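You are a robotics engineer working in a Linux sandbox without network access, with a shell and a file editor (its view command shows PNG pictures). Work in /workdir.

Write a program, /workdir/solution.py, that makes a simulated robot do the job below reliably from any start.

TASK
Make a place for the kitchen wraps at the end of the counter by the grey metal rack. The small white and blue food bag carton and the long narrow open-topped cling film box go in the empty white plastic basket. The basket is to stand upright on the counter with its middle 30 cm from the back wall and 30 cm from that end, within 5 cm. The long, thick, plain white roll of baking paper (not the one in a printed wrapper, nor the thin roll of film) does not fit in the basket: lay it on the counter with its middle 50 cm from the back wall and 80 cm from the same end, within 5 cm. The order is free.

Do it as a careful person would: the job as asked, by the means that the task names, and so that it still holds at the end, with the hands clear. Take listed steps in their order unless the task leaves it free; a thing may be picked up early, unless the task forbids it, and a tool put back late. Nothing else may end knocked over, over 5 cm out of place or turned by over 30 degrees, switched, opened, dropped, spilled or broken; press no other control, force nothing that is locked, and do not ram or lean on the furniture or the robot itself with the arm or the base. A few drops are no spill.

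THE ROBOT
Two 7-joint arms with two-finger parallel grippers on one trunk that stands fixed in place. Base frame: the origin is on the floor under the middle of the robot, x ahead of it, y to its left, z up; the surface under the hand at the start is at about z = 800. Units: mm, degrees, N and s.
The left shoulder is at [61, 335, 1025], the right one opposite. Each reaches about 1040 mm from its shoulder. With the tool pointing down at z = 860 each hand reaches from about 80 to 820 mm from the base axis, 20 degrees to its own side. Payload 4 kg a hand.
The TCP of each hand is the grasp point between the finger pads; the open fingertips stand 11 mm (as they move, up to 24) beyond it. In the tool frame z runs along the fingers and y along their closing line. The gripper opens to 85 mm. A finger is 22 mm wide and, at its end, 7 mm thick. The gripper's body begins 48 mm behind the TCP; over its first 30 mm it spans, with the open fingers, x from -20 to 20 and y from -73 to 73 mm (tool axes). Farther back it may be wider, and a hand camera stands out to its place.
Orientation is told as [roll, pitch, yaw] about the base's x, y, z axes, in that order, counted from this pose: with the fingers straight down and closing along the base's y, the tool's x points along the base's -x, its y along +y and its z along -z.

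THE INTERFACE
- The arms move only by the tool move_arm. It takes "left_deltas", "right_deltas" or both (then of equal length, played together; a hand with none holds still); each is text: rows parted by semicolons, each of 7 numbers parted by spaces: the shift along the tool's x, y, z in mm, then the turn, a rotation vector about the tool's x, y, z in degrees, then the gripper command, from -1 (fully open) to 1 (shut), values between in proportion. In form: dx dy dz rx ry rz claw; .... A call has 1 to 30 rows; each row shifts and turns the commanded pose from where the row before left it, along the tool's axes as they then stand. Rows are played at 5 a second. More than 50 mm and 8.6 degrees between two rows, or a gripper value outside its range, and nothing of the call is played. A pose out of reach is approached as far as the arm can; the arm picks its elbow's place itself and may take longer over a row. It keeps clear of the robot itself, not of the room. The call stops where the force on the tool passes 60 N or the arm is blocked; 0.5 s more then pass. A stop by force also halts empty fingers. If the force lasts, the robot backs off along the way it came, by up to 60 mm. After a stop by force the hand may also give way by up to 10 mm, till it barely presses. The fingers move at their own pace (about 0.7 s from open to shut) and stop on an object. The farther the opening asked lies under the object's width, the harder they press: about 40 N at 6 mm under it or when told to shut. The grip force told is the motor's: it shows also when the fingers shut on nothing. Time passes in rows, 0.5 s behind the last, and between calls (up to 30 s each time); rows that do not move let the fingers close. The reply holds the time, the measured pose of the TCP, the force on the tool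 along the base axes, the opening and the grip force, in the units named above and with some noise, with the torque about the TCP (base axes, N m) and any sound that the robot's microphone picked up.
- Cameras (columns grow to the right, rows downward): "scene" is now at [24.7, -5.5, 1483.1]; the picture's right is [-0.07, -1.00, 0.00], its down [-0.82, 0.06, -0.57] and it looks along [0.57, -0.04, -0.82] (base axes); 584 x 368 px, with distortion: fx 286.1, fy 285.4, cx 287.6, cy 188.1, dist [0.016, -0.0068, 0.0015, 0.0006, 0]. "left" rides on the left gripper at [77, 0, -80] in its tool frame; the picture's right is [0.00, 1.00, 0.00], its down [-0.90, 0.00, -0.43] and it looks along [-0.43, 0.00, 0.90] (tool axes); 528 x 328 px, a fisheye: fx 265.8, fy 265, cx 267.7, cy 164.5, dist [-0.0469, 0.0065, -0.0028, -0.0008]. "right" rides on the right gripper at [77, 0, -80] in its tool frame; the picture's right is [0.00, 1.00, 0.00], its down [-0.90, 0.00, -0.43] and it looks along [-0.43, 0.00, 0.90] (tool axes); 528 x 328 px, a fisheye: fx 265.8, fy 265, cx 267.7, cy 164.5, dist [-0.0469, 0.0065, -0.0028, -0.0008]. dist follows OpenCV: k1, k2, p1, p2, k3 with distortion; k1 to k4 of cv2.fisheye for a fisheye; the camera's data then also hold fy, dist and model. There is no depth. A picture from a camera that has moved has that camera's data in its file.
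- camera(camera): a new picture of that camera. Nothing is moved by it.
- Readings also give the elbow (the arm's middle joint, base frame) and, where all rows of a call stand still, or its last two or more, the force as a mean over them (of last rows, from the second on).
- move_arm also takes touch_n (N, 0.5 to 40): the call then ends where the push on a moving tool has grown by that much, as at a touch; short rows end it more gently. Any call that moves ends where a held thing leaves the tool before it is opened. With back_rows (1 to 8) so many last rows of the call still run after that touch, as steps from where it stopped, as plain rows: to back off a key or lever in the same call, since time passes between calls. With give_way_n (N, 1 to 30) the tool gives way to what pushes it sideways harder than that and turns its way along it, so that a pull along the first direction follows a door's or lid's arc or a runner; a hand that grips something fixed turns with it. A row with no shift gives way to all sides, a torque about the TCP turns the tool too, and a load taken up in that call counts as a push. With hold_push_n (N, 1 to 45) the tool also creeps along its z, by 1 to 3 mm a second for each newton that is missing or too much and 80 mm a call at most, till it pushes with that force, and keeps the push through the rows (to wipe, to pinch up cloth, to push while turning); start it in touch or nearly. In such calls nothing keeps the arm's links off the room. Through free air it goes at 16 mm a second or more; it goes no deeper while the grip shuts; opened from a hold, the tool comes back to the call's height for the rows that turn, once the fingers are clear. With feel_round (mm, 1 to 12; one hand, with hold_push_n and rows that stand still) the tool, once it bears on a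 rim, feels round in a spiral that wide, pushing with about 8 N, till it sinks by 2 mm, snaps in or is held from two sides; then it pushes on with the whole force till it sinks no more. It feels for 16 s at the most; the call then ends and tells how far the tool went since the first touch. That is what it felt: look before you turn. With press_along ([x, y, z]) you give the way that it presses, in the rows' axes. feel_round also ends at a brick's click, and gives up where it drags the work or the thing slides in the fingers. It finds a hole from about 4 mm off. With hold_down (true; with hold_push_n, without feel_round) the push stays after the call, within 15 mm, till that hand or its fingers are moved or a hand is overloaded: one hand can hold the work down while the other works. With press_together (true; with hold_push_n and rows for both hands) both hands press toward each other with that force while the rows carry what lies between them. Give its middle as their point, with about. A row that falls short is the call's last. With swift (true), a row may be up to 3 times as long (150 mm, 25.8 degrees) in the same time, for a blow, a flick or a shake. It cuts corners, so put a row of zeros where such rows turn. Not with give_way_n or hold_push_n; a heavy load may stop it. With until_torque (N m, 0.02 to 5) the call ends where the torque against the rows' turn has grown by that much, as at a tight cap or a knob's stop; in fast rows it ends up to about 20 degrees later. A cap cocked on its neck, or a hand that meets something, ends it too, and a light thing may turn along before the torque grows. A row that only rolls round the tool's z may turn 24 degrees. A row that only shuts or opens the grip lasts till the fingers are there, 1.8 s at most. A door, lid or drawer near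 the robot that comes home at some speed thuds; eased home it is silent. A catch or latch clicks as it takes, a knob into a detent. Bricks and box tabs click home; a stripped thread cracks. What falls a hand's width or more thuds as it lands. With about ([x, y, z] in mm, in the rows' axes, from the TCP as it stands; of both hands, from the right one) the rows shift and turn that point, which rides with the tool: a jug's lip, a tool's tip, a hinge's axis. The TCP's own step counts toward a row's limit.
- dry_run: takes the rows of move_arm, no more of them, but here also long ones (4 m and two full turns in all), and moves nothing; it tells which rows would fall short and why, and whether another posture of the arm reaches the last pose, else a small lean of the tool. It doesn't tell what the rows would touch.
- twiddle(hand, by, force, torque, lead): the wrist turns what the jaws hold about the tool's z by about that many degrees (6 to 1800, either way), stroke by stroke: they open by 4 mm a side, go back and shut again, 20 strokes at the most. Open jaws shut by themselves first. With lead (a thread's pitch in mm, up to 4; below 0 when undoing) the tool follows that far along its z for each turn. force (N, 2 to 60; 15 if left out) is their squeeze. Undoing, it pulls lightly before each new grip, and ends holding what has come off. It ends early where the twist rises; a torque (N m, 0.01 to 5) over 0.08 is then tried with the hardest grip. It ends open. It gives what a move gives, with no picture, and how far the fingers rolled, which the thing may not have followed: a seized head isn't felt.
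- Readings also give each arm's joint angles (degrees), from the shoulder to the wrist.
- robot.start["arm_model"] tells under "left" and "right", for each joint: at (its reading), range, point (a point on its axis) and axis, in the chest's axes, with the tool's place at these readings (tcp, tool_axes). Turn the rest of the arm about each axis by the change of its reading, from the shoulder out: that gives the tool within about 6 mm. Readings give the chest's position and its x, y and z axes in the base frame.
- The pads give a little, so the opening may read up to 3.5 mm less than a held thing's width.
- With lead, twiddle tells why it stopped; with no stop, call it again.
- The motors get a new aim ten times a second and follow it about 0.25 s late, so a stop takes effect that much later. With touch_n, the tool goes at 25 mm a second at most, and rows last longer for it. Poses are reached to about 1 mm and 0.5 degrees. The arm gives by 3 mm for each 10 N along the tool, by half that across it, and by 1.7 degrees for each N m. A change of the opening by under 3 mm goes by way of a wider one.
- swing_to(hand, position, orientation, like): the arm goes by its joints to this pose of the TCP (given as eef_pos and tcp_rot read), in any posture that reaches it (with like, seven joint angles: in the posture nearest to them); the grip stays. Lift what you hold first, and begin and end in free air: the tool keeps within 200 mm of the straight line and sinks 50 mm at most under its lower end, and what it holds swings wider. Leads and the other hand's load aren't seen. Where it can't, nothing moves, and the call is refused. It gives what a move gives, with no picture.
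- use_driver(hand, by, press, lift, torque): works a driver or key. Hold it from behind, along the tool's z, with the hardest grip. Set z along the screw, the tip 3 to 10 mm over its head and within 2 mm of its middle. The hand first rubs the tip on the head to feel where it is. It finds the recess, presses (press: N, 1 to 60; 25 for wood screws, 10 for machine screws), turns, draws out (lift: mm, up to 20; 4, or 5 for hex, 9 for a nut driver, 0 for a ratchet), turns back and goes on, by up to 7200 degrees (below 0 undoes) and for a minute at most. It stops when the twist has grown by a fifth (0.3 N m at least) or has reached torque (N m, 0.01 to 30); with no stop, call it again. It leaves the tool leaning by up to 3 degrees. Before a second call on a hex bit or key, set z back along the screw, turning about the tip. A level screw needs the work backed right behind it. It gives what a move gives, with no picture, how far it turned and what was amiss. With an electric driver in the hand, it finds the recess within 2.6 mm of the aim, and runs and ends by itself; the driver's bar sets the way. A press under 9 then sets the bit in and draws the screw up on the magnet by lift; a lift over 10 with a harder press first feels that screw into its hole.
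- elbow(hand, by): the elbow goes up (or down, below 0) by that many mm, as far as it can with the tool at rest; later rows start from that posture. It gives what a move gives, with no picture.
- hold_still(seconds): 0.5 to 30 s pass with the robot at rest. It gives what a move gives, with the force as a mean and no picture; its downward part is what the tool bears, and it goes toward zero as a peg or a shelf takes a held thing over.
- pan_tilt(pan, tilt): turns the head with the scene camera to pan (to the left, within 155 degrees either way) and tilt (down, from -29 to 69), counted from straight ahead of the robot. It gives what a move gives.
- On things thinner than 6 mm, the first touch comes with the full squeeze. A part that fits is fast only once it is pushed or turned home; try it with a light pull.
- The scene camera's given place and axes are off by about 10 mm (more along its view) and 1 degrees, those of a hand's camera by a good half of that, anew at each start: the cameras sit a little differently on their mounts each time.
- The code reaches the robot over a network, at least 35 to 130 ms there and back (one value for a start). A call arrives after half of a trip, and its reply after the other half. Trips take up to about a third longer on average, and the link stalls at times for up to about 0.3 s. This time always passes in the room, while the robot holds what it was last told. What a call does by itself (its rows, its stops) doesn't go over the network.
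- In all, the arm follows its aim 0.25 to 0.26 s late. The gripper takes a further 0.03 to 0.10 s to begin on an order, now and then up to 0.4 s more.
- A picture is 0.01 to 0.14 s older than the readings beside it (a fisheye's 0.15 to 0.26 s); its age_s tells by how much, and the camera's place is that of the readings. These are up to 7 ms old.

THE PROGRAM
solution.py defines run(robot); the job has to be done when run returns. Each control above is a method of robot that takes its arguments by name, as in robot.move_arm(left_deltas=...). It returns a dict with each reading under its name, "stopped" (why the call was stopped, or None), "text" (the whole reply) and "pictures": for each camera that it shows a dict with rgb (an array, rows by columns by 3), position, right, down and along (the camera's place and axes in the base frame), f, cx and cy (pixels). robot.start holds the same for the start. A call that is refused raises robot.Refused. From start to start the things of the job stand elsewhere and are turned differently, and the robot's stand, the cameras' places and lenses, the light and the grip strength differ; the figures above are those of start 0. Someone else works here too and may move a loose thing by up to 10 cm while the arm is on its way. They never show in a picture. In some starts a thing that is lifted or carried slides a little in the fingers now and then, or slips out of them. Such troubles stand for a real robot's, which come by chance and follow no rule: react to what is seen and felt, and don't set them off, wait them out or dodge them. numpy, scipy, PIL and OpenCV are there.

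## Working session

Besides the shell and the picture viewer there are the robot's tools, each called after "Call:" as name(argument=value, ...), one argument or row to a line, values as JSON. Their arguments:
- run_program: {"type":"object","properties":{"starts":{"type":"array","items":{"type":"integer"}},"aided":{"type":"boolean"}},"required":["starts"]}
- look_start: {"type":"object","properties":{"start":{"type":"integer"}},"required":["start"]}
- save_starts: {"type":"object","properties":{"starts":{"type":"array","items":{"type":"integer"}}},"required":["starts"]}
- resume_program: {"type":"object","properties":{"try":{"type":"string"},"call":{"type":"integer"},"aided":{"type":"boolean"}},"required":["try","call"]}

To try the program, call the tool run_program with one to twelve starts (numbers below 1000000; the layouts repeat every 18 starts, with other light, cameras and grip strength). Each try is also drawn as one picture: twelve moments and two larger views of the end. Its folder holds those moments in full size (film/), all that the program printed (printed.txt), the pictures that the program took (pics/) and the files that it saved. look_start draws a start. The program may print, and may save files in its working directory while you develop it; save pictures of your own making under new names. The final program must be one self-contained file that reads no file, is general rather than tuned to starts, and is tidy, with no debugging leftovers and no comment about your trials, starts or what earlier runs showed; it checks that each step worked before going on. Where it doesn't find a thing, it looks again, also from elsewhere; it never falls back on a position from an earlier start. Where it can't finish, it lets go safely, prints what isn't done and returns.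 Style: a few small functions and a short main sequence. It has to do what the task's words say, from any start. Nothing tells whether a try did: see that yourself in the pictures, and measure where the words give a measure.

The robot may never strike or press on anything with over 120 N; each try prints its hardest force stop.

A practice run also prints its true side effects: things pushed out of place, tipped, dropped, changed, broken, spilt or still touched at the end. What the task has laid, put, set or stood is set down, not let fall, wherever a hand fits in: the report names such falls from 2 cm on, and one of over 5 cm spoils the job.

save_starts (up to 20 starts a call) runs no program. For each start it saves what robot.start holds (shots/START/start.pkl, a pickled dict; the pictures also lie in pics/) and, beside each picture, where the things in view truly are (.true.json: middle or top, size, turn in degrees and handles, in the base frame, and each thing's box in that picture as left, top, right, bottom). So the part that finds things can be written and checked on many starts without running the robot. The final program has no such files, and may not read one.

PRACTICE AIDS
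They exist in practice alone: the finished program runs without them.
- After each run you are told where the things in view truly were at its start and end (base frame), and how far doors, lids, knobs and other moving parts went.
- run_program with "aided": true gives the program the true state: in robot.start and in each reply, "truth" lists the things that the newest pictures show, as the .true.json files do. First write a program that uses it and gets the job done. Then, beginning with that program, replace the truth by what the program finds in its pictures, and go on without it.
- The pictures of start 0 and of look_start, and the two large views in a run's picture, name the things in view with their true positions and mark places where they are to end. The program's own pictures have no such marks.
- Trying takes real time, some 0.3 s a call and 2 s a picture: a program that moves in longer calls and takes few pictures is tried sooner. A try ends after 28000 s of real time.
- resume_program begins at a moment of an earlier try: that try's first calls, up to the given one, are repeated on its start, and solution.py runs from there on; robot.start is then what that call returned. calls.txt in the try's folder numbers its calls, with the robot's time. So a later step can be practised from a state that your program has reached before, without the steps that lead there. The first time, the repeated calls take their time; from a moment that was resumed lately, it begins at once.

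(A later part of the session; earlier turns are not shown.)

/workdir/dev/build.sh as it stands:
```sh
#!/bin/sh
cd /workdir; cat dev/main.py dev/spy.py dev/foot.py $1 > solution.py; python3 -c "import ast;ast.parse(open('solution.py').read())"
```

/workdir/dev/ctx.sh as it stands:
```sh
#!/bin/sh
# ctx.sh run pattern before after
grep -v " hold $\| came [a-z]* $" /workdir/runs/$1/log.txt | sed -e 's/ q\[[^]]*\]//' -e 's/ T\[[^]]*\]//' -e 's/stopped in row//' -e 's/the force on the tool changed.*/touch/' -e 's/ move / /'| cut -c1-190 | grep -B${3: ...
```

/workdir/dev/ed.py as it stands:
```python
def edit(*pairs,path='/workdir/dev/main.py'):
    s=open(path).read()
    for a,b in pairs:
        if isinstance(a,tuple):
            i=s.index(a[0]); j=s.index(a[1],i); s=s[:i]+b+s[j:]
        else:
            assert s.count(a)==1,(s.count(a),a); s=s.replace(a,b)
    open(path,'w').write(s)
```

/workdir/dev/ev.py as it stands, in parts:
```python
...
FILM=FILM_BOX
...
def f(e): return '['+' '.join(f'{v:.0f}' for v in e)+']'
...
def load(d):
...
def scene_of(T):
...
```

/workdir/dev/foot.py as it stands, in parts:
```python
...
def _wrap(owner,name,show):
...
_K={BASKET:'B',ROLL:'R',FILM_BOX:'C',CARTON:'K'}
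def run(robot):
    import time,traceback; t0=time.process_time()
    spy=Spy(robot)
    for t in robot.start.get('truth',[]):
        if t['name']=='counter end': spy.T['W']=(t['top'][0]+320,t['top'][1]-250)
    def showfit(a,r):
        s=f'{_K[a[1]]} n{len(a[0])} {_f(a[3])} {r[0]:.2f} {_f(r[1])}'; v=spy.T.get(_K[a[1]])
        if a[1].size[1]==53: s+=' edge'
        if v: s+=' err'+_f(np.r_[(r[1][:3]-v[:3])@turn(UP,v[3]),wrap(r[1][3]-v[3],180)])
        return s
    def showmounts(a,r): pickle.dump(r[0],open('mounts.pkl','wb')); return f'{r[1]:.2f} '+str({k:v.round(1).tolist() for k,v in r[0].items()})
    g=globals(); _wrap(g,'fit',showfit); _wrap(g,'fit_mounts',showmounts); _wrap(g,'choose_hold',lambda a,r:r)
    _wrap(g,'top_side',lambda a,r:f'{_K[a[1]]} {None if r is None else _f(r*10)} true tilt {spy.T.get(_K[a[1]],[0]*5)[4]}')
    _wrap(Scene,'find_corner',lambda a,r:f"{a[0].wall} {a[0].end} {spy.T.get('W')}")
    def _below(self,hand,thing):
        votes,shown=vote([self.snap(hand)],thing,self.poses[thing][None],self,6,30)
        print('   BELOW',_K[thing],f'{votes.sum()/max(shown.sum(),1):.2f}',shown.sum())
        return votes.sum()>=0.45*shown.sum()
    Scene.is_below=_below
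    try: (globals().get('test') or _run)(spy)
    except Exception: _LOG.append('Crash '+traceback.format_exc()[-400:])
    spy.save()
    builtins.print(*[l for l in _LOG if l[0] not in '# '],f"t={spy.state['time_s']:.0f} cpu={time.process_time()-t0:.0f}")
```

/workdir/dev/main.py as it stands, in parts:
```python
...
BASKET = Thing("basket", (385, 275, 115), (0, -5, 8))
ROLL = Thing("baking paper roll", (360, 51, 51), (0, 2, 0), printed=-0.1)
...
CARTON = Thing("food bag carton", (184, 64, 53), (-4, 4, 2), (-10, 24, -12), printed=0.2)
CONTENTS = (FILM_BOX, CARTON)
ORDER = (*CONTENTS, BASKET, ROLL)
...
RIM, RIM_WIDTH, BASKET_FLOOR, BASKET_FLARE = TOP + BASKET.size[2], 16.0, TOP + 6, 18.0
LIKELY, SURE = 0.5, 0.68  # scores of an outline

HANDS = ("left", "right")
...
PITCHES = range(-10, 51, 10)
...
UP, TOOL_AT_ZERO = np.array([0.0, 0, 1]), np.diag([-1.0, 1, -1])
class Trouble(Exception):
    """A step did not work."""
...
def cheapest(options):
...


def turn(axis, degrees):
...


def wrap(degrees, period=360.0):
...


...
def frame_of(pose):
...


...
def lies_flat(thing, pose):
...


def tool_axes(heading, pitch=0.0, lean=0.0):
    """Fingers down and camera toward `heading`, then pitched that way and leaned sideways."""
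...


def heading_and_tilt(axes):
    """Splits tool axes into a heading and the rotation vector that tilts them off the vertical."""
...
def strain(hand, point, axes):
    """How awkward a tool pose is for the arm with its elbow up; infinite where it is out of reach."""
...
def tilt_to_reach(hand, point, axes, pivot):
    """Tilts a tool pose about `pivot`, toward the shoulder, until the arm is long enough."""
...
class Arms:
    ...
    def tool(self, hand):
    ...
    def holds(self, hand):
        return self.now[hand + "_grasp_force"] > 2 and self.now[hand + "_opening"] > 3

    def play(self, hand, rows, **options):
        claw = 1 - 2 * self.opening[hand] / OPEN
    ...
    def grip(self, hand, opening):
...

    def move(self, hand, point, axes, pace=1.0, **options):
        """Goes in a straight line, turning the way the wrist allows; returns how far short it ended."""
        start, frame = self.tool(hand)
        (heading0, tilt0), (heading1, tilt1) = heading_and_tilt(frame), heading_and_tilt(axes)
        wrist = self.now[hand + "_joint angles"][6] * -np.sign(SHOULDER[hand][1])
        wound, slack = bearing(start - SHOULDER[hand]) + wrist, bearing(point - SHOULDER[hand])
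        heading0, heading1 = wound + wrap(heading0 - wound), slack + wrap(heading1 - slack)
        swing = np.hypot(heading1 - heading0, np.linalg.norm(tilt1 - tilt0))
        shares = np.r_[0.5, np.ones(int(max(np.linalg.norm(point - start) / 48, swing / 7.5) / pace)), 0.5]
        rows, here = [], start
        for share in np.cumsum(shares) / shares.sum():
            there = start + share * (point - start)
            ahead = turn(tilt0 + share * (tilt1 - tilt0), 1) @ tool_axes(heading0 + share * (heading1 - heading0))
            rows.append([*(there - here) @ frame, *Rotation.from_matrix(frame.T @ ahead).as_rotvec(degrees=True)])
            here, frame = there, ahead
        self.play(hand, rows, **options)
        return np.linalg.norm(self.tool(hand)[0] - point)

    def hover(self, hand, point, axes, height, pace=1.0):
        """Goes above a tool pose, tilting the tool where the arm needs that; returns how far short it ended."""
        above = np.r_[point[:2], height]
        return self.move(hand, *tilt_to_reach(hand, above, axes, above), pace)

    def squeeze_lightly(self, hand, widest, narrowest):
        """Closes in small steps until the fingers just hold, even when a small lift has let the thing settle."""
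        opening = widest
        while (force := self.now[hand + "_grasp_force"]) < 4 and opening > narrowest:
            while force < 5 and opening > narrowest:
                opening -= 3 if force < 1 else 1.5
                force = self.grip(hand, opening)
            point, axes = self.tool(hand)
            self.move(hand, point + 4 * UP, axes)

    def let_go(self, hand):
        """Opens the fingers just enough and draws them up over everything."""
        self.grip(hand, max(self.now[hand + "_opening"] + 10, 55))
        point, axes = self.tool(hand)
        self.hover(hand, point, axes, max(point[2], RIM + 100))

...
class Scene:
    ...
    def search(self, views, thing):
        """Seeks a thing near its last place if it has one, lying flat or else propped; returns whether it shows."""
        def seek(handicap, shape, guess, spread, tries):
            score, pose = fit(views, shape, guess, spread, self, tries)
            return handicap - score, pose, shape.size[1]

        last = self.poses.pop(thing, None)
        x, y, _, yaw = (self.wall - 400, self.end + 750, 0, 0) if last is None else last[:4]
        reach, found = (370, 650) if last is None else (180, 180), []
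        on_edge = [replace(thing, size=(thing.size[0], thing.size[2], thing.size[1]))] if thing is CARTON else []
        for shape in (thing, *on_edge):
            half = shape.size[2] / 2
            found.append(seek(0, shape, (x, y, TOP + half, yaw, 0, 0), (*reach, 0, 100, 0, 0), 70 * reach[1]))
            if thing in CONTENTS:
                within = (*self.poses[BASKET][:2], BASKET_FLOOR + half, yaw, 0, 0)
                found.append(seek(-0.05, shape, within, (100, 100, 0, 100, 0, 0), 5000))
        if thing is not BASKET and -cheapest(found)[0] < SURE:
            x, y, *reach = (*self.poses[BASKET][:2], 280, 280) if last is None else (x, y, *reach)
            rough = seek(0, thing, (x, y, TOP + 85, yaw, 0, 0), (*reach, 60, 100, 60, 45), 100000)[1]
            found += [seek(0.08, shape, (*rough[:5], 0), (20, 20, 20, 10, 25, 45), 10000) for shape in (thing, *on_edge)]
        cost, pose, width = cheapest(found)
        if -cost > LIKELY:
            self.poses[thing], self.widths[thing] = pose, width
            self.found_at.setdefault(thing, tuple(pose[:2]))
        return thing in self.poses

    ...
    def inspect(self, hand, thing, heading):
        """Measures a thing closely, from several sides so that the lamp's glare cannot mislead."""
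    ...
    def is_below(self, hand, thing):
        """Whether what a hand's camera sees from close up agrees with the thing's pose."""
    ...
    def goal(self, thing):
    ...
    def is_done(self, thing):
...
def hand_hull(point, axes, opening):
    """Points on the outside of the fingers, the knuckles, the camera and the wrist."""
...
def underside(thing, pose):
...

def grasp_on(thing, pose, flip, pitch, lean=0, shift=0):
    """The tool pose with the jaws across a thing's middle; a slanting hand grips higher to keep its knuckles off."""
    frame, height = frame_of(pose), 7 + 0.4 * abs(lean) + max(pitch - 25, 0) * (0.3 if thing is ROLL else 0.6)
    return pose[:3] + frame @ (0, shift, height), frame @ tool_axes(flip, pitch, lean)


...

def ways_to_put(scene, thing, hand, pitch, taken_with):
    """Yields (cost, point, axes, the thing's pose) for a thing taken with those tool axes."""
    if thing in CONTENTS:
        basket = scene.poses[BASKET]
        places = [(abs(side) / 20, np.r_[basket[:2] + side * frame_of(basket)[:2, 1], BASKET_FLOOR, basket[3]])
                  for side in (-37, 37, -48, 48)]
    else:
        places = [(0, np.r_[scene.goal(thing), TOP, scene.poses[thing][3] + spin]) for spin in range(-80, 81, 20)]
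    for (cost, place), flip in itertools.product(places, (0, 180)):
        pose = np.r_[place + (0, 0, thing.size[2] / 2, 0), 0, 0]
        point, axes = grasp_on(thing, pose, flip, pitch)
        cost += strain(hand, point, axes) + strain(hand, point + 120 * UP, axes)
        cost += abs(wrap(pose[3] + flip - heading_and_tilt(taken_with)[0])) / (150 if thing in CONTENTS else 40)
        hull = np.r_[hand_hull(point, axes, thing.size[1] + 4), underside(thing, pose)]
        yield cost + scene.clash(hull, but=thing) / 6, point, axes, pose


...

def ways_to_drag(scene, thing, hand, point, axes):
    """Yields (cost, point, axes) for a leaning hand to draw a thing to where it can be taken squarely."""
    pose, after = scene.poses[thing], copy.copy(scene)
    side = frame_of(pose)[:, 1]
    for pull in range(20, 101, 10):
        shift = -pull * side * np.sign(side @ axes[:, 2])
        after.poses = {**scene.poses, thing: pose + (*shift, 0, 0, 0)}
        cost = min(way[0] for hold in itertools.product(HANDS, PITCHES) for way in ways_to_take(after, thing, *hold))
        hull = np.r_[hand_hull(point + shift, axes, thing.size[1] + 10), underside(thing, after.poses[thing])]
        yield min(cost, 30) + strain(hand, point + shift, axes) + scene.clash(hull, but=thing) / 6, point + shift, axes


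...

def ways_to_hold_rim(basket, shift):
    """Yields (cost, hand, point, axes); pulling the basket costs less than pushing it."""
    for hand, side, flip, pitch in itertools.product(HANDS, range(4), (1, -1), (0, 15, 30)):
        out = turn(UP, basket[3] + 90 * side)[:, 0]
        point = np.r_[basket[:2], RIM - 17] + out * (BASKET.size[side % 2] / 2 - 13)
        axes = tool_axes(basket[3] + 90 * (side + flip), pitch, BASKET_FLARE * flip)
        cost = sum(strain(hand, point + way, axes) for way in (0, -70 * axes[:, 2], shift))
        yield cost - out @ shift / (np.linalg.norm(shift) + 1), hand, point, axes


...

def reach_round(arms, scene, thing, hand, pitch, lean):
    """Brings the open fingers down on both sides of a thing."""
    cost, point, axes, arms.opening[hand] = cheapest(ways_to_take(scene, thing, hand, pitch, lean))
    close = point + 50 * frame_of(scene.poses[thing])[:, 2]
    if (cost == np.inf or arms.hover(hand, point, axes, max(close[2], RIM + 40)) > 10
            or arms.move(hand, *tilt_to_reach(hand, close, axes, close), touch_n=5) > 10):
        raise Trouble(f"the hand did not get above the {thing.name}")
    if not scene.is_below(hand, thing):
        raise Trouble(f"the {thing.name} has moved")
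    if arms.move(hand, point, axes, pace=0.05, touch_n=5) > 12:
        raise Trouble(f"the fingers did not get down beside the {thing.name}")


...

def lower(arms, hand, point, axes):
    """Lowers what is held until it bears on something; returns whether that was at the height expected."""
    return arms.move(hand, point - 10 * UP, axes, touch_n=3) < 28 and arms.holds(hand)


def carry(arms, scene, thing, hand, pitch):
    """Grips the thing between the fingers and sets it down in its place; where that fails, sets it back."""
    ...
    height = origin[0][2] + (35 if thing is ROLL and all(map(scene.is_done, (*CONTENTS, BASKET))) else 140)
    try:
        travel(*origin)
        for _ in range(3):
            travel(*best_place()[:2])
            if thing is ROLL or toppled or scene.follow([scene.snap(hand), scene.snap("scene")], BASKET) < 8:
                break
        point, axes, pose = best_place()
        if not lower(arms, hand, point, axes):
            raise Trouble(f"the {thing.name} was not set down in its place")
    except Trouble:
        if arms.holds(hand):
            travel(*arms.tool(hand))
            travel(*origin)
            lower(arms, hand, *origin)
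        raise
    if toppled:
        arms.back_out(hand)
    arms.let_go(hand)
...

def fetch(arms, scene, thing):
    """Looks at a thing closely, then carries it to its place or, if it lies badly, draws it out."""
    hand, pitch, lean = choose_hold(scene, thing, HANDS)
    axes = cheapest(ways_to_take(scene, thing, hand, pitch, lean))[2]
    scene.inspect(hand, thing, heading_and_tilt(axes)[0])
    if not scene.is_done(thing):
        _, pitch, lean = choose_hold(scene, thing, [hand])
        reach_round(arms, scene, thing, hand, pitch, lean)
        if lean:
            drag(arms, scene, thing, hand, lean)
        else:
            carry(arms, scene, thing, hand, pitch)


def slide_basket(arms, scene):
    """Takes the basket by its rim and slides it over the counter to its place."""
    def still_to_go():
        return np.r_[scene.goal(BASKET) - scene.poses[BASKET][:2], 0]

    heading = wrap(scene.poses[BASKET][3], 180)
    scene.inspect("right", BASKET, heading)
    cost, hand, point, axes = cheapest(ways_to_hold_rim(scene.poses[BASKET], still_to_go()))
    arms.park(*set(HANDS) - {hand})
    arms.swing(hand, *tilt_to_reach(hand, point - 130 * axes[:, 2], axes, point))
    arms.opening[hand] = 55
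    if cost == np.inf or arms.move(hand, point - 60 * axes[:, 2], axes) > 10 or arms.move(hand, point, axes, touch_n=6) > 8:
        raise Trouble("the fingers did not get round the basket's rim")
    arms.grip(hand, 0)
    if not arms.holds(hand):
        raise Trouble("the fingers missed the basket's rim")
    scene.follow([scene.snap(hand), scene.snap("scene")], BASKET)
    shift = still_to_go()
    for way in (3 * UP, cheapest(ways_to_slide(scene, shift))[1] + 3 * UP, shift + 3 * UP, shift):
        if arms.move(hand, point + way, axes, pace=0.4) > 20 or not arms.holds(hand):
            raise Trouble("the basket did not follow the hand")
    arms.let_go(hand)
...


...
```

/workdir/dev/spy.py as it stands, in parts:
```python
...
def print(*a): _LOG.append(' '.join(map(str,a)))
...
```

```bash
cd /workdir/dev && cp main.py main_v16.py && python3 - <<'E'
from ed import edit
edit(
('LIKELY, SURE = 0.5, 0.68','LIKELY, SURE = 0.5, 0.8'),
('''        if thing is not BASKET and -cheapest(found)[0] < SURE:
''','''        cost, pose, _ = cheapest(found)
        stayed = thing in self.set_down and np.hypot(pose[0] - x, pose[1] - y) < 15
        if thing is not BASKET and -cost < (LIKELY if stayed else SURE):
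'''),
(('    def squeeze_lightly(','    def let_go('),'''    def squeeze_lightly(self, hand, lifts):
        """Closes in small steps until the fingers just hold; small lifts between let a thing held askew settle."""
        opening = min(self.opening[hand], 79)
        for lift in range(lifts + 1):
            if lift:
                self.rise(hand, 4)
            while (force := self.now[hand + "_grasp_force"]) < 5 and opening > 40:
                opening -= 3 if force < 1 else 1.5
                self.grip(hand, opening)

'''),
('''        return self.now[hand + "_grasp_force"]

    def move''','''
    def move'''),
('''    def hover(self''','''    def rise(self, hand, by):
        point, axes = self.tool(hand)
        self.move(hand, point + by * UP, axes)

    def hover(self'''),
('''        point, axes = self.tool(hand)
        self.move(hand, point + 3 * UP, axes)
        self.grip(hand, self.now[hand + "_opening"] + 7)
        for back in (45, 70):
            self.move(hand, point + 3 * UP - back''','''        self.rise(hand, 3)
        point, axes = self.tool(hand)
        self.grip(hand, self.now[hand + "_opening"] + 7)
        for back in (45, 70):
            self.move(hand, point - back'''),
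(('def grasp_on(','def ways_to_put('),'''def grasp_on(thing, pose, flip, pitch, shift=0):
    """The tool pose with the jaws across a thing's middle; a slanting hand grips higher to keep its knuckles off."""
    frame, height = frame_of(pose), 7 + max(pitch - 25, 0) * (0.3 if thing is ROLL else 0.6)
    return pose[:3] + frame @ (0, shift, height), frame @ tool_axes(flip, pitch)


def ways_to_take(scene, thing, hand, pitch):
    """Yields (cost, point, axes, opening)."""
    for flip, side, slack in itertools.product((0, 180), (0, -1, 1), (6, 3, 0.5)):
        point, axes = grasp_on(thing, scene.poses[thing], flip, pitch, side * slack)
        opening = scene.widths[thing] + 8 + 2 * slack
        clash = scene.clash(hand_hull(point, axes, opening), but=thing)
        yield strain(hand, point + 25 * UP, axes) + clash / 3 + abs(side) / 2 - slack / 5, point, axes, opening


'''),
(('def ways_to_drag(','def ways_to_hold_rim('),'''def ways_to_hold(scene, thing, hands):
    """Yields (cost of taking and putting, cost of taking, hand, pitch, heading)."""
    for hand, pitch in itertools.product(hands, PITCHES):
        taking, _, axes, _ = cheapest(ways_to_take(scene, thing, hand, pitch))
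        putting = cheapest(ways_to_put(scene, thing, hand, pitch, axes))[0]
        yield taking + putting + ((pitch - 20) / 25) ** 2, taking, hand, pitch, heading_and_tilt(axes)[0]


def ways_to_free(scene, thing):
    """Yields (cost, shift) for moving a thing to where it can be taken."""
    pose, after = scene.poses[thing], copy.copy(scene)
    for course, length in itertools.product(range(0, 360, 45), (25, 45, 65, 90)):
        shift = length * turn(UP, pose[3] + course)[:, 0]
        after.poses = {**scene.poses, thing: pose + (*shift, 0, 0, 0)}
        cost = min(way[0] for hold in itertools.product(HANDS, PITCHES[::2]) for way in ways_to_take(after, thing, *hold))
        cost = min(cost, 60 + np.linalg.norm(pose[:2] + shift[:2]) / 10)
        yield cost + scene.clash(underside(thing, after.poses[thing]), but=thing) / 6 + length / 50, shift


def ways_to_stroke(scene, thing, hands, shift):
    """Yields (cost, hand, point, axes) for shut fingertips on a thing's top."""
    pose = scene.poses[thing]
    for hand, spin, pitch, side in itertools.product(hands, range(0, 360, 90), (0, 20, 40), (0, -14, 14)):
        axes = tool_axes(pose[3] + spin, pitch)
        point = pose[:3] + frame_of(pose) @ (0, side, thing.size[2] / 2) - 24 * axes[:, 2]
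        cost = sum(strain(hand, point + way, axes) + scene.clash(hand_hull(point + way, axes, 0), but=thing) / 6
                   for way in (0, shift))
        yield cost + pitch / 40 + abs(side) / 14, hand, point, axes


'''),
(('def reach_round(','    close = point'),'''def reach_round(arms, scene, thing, hand, pitch):
    """Brings the open fingers down on both sides of a thing; returns whether they got there."""
    _, point, axes, arms.opening[hand] = cheapest(ways_to_take(scene, thing, hand, pitch))
'''),
(('    if (cost == np.inf or arms.hover','def lower('),'''    if (arms.hover(hand, close, axes, max(close[2] + 20, RIM + 40)) > 10
            or arms.move(hand, *tilt_to_reach(hand, close, axes, close), touch_n=5) > 10):
        raise Trouble(f"the hand did not get above the {thing.name}")
    if not scene.is_below(hand, thing):
        raise Trouble(f"the {thing.name} has moved")
    return arms.move(hand, point, axes, pace=0.05, touch_n=5) < 12


def stroke(arms, scene, thing, hand):
    """Draws a thing that lies badly into the open, with the fingertips resting on it."""
    shift = cheapest(ways_to_free(scene, thing))[1]
    _, _, point, axes = cheapest(ways_to_stroke(scene, thing, [hand], shift))
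    arms.hover(hand, *arms.tool(hand), max(point[2], RIM) + 60)
    arms.opening[hand] = 4
    arms.hover(hand, point, axes, max(point[2], RIM) + 60)
    arms.move(hand, point + 20 * UP, axes, touch_n=3)
    if not 2 < arms.move(hand, point - 20 * UP, axes, pace=0.05, touch_n=2) < 38:
        raise Trouble(f"the fingertips did not land on the {thing.name}")
    scene.set_down.discard(thing)
    arms.move(hand, arms.tool(hand)[0] + shift, axes, pace=0.1, hold_push_n=4, press_along=(-UP @ axes).tolist())
    arms.rise(hand, 20)
    arms.let_go(hand)


'''),
(('def fetch(','def slide_basket('),'''def fetch(arms, scene, thing):
    """Looks at a thing closely, then carries it to its place or, if it lies badly, draws it out."""
    cost, _, hand, _, heading = cheapest(ways_to_hold(scene, thing, HANDS))
    if cost == np.inf:
        cost, hand, *_ = cheapest(ways_to_stroke(scene, thing, HANDS, 0))
        heading = wrap(scene.poses[thing][3], 180)
    if cost == np.inf:
        raise Trouble(f"the {thing.name} is out of reach")
    scene.inspect(hand, thing, heading)
    if not scene.is_done(thing):
        cost, taking, _, pitch, _ = cheapest(ways_to_hold(scene, thing, [hand]))
        if cost < np.inf and taking < 8 and reach_round(arms, scene, thing, hand, pitch):
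            carry(arms, scene, thing, hand, pitch)
        else:
            stroke(arms, scene, thing, hand)


'''),
('''        if not lower(arms, hand, point, axes):
''','''        if not lower(arms, hand, point, axes):
            scene.set_down -= set(CONTENTS) if thing in CONTENTS else set()  # the other box may be in the way
'''),
)
edit(("_wrap(g,'choose_hold',lambda a,r:r)","_wrap(g,'reach_round',lambda a,r:(a[3:],r)); _wrap(g,'stroke',lambda a,r:spy.T.get(_K[a[2]]))"),path='foot.py')
E
cat > t11.py <<'E'
from ev import *
L=pickle.load(open('layouts.pkl','rb'))
for s,T in L.items():
    sc=scene_of(T); line=f'{s}'; t=time.time()
    for th in ORDER:
        if th is BASKET:
            shift=np.r_[sc.goal(BASKET)-sc.poses[BASKET][:2],0]
            for k in (BASKET,FILM,CARTON): sc.poses[k][:3]+=shift
            continue
        for _ in range(3):
            c,tk,h,pitch,_=cheapest(ways_to_hold(sc,th,HANDS))
            line+=f' | {h[0]} p{pitch} {tk:.1f} {c:.1f}'
            if c<np.inf and tk<8: break
            c,d=cheapest(ways_to_free(sc,th)); w=cheapest(ways_to_stroke(sc,th,HANDS,d)); sc.poses[th][:3]+=d; line+=f' stroke{f(d)} {c:.1f} {w[0]:.1f} {w[1]}'
        a=cheapest(ways_to_take(sc,th,h,pitch))[2]
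        sc.poses[th]=cheapest(ways_to_put(sc,th,h,pitch,a))[3]
    if 'stroke' in line or s<3: print(line,f'{time.time()-t:.1f}s')
E
python3 t11.py; ./build.sh dev/drop.py
```

```text
0 | l p0 -1.1 3.0 | r p30 -0.3 8.5 | l p10 -0.9 -0.5 0.4s
1 | l p10 -1.0 2.1 | l p-10 inf inf stroke[-73 -53 0] 1.5 1.3 left | r p40 -0.2 5.9 | l p10 -0.8 -0.1 0.9s
2 | l p10 0.2 3.1 | r p10 -1.1 2.6 | l p10 -1.0 -0.3 0.3s
```

Call:
run_program(
  starts=[1],
  aided=true,
)

```text
start 1: the program ran to its end; ended at 397 s after 179 calls; force stops 0; side effects: none; picture: runs/023_start1/film.png
truly, at the start (base frame, mm): food bag carton middle [843.0, 126.0, 826.0], turned 81.0 degrees; white basket top [417.0, 136.0, 804.0], turned -84.0 degrees; cling film box middle [530.0, 468.0, 824.0], turned -148.0 degrees; white basket middle [417.0, 136.0, 857.0], turned -84.0 degrees; counter end top [730.0, -400.0, 800.0], turned -90.0 degrees; unwrapped baking paper roll middle [697.0, 156.0, 825.0], turned 72.0 degrees; black counter top [660.0, 490.0, 800.0], turned -90.0 degrees
truly, at the end (base frame, mm): food bag carton middle [773.0, 75.0, 826.0], turned 81.0 degrees; white basket top [417.0, 124.0, 804.0], turned -85.0 degrees; cling film box middle [453.0, 127.0, 833.0], turned 96.0 degrees; white basket middle [417.0, 124.0, 857.0], turned -85.0 degrees; counter end top [730.0, -400.0, 800.0], turned -90.0 degrees; unwrapped baking paper roll middle [697.0, 156.0, 825.0], turned 72.0 degrees; black counter top [660.0, 490.0, 800.0], turned -90.0 degrees; carton flap middle [787.0, 166.0, 824.0], turned to 0.0 degrees (shut 0.0, open 170.0); kitchen scale tare button middle [828.0, 390.0, 819.0], slid to -0.0 (shut 0.0, open 2.0); second drawer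 middle [612.0, 95.0, 539.0], slid to 0.0 (shut 0.0, open 595.0); kitchen scale middle [911.0, 450.0, 809.0], turned -87.0 degrees
truly, parts that move: carton flap turns from 0 (shut) to 170 (open) degrees: 0 at the start, 0 to 0 on the way, 0 at the end; kitchen scale tare button slides from 0 (shut) to 2 (open) mm: -0 at the start, -0 to -0 on the way, -0 at the end; kettle switch turns from 0 (shut) to 14 (open) degrees: 0 at the start, 0 to 0 on the way, 0 at the end; kettle lid turns from 0 (shut) to 82 (open) degrees: -0 at the start, -0 to -0 on the way, -0 at the end; second drawer slides from 0 (shut) to 595 (open) mm: 0 at the start, 0 to 0 on the way, 0 at the end
Looking again: the cling film box has moved. DROP clin (532, 273, 939, 144, 0, 48) Looking again: the cling film box slipped out. Crash , line 890, in new_carry
    try: return old_carry(arms,scene,thing,*a)
                ~~~~~~~~~^^^^^^^^^^^^^^^^^^^^^
  File "solution.py", line 698, in carry
    arms.squeeze_lightly(hand, min(arms.opening[hand], 79), thing.size[2] - 10)
    ~~~~~~~~~~~~~~~~~~~~^^^^^^^^^^^^^^^^^^^^^^^^^^^^^^^^^^^^^^^^^^^^^^^^^^^^^^^
TypeError: Arms.squeeze_lightly() takes 3 positional arguments but 4 were given
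 t=397 cpu=48
```

```bash
cd /workdir/dev && python3 - <<'E'
from ed import edit
edit(('arms.squeeze_lightly(hand, min(arms.opening[hand], 79), thing.size[2] - 10)','arms.squeeze_lightly(hand, lifts=0 if lies_flat(thing, scene.poses[thing]) else 5)'))
E
python3 -m pyflakes main.py 2>/dev/null; ./build.sh dev/drop.py; ./ctx.sh 023_start1 STROKE 9 0 | cut -c1-150
```

```text
   TOP_SIDE K None true tilt 0
#144 323.1 l p[750 119 974] r[23 20 -90] F[-0.5 -0.7 0.7] o84.9 g0.0 
#145 326.6 l p[835 127 976] r[0 24 171] F[0.5 0.2 -0.4] o3.2 g0.1 
#146 330.4 l p[833 129 894] r[0 20 172] F[-0.2 0.2 -0.1] o3.2 g0.1 
#147 332.9 l p[834 128 879] r[0 20 172] F[-1.4 -0.4 -0.7] o3.2 g0.0 STOP  10 (left hand): touch
#148 337.5 l p[762 76 879] r[-0 20 171] F[1.5 1.9 3.6] o0.9 g0.0 K(773, 75, 826, 81, 0, 53) 
#149 338.6 l p[761 75 894] r[-0 20 171] F[-0.3 0.1 0.0] o3.1 g0.0 
#150 340.0 l p[762 75 896] r[-0 20 171] F[0.4 0.2 -0.3] o54.7 g0.0 
#151 341.3 l p[762 77 1015] r[-0 20 171] F[-0.3 -0.5 -0.6] o54.7 g0.1 
   STROKE (773, 75, 826, 81, 0, 53)
```

Call:
run_program(
  starts=[7,10],
  aided=true,
)

```text
start 7: the program ran to its end; ended at 537 s after 265 calls; force stops 0; side effects: none; picture: runs/024_start7/film.png
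truly, at the start (base frame, mm): food bag carton middle [727.0, -163.0, 826.0], turned 119.0 degrees; white basket top [400.0, -72.0, 804.0], turned -90.0 degrees; cling film box middle [503.0, 376.0, 824.0], turned 114.0 degrees; white basket middle [400.0, -72.0, 857.0], turned -90.0 degrees; counter end top [630.0, -450.0, 800.0], turned -90.0 degrees; unwrapped baking paper roll middle [729.0, 50.0, 825.0], turned 21.0 degrees; black counter top [560.0, 440.0, 800.0], turned -90.0 degrees; carton flap middle [682.0, -82.0, 824.0], turned to 0.0 degrees (shut 0.0, open 170.0)
truly, at the end (base frame, mm): food bag carton middle [604.0, -405.0, 830.0], turned -92.0 degrees; white basket top [651.0, -404.0, 804.0], turned -92.0 degrees; cling film box middle [685.0, -404.0, 832.0], turned 88.0 degrees; white basket middle [651.0, -404.0, 857.0], turned -92.0 degrees; counter end top [630.0, -450.0, 800.0], turned -90.0 degrees; unwrapped baking paper roll middle [450.0, 103.0, 825.0], turned 22.0 degrees; black counter top [560.0, 440.0, 800.0], turned -90.0 degrees; large folded baking paper sheet middle [397.0, 750.0, 800.0], its own corners [[318.0, 570.0, 800.0], [318.0, 570.0, 800.0], [317.0, 930.0, 800.0], [317.0, 930.0, 800.0]], 52% lying open
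truly, parts that move: carton flap turns from 0 (shut) to 170 (open) degrees: 0 at the start, 0 to 0.3 on the way, 0 at the end; kitchen scale tare button slides from 0 (shut) to 2 (open) mm: -0 at the start, -0 to -0 on the way, -0 at the end; kettle switch turns from 0 (shut) to 14 (open) degrees: 0 at the start, 0 to 0 on the way, 0 at the end; kettle lid turns from 0 (shut) to 82 (open) degrees: -0 at the start, -0 to -0 on the way, -0 at the end; second drawer slides from 0 (shut) to 595 (open) mm: 0 at the start, 0 to 0 on the way, 0 at the end; third drawer slides from 0 (shut) to 595 (open) mm: 0 at the start, 0 to 0 on the way, 0 at the end
DROP clin (468, 114, 939, 93, 0, 48) Looking again: the cling film box slipped out. DROP food (487, -104, 920, -140, 40, 163) Looking again: the food bag carton slipped out. Everything is in place. t=536 cpu=67

start 10: the program ran to its end; ended at 2228 s after 986 calls; force stops 0; side effects: foil box tipped; foil box was dropped, not set down; picture: runs/024_start10/film.png
truly, at the start (base frame, mm): food bag carton middle [757.0, 52.0, 826.0], turned 98.0 degrees; white basket top [469.0, -28.0, 804.0], turned 171.0 degrees; cling film box middle [507.0, 336.0, 824.0], turned -167.0 degrees; white basket middle [469.0, -28.0, 857.0], turned 171.0 degrees; counter end top [680.0, -400.0, 800.0], turned -90.0 degrees; unwrapped baking paper roll middle [633.0, 223.0, 825.0], turned -177.0 degrees; black counter top [610.0, 490.0, 800.0], turned -90.0 degrees
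truly, at the end (base frame, mm): food bag carton middle [703.0, -312.0, 830.0], turned 173.0 degrees; cling film box middle [494.0, 123.0, 826.0], turned 179.0 degrees; white basket middle [700.0, -347.0, 857.0], turned 172.0 degrees; counter end top [680.0, -400.0, 800.0], turned -90.0 degrees; unwrapped baking paper roll middle [639.0, 234.0, 825.0], turned -178.0 degrees; black counter top [610.0, 490.0, 800.0], turned -90.0 degrees; large folded baking paper sheet middle [447.0, 800.0, 800.0], its own corners [[368.0, 620.0, 800.0], [368.0, 620.0, 800.0], [367.0, 980.0, 800.0], [367.0, 980.0, 800.0]], 52% lying open
truly, parts that move: carton flap turns from 0 (shut) to 170 (open) degrees: 0 at the start, 0 to 0 on the way, 0 at the end; kitchen scale tare button slides from 0 (shut) to 2 (open) mm: -0 at the start, -0 to -0 on the way, -0 at the end; second drawer slides from 0 (shut) to 595 (open) mm: 0 at the start, 0 to 0 on the way, 0 at the end; kettle switch turns from 0 (shut) to 14 (open) degrees: 0 at the start, 0 to 0 on the way, 0 at the end
DROP clin (497, 124, 826, 179, 180, 48) Looking again: the cling film box slipped out. Looking again: the fingertips did not land on the cling film box. DROP food (624, 20, 941, 135, 0, 53) Looking again: the food bag carton slipped out. Looking again: the baking paper roll was not set down in its place. Looking again: the baking paper roll was not set down in its place. Looking again: the baking paper roll was not set down in its place. Looking again: the baking paper roll was not set down in its place. Looking again: the baking paper roll was not set down in its place. Looking again: the baking paper roll was not set down in its place. Looking again: the baking paper roll was not set down in its place. Looking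 again: the baking paper roll was not set down in its place. Looking again: the baking paper roll was not set down in its place. Looking again: the baking paper roll was not set down in its place. Looking again: the baking paper roll was not set down in its place. Looking again: the baking paper roll was not set down in its place. Not in place: cling film box, baking paper roll. t=2228 cpu=349
```

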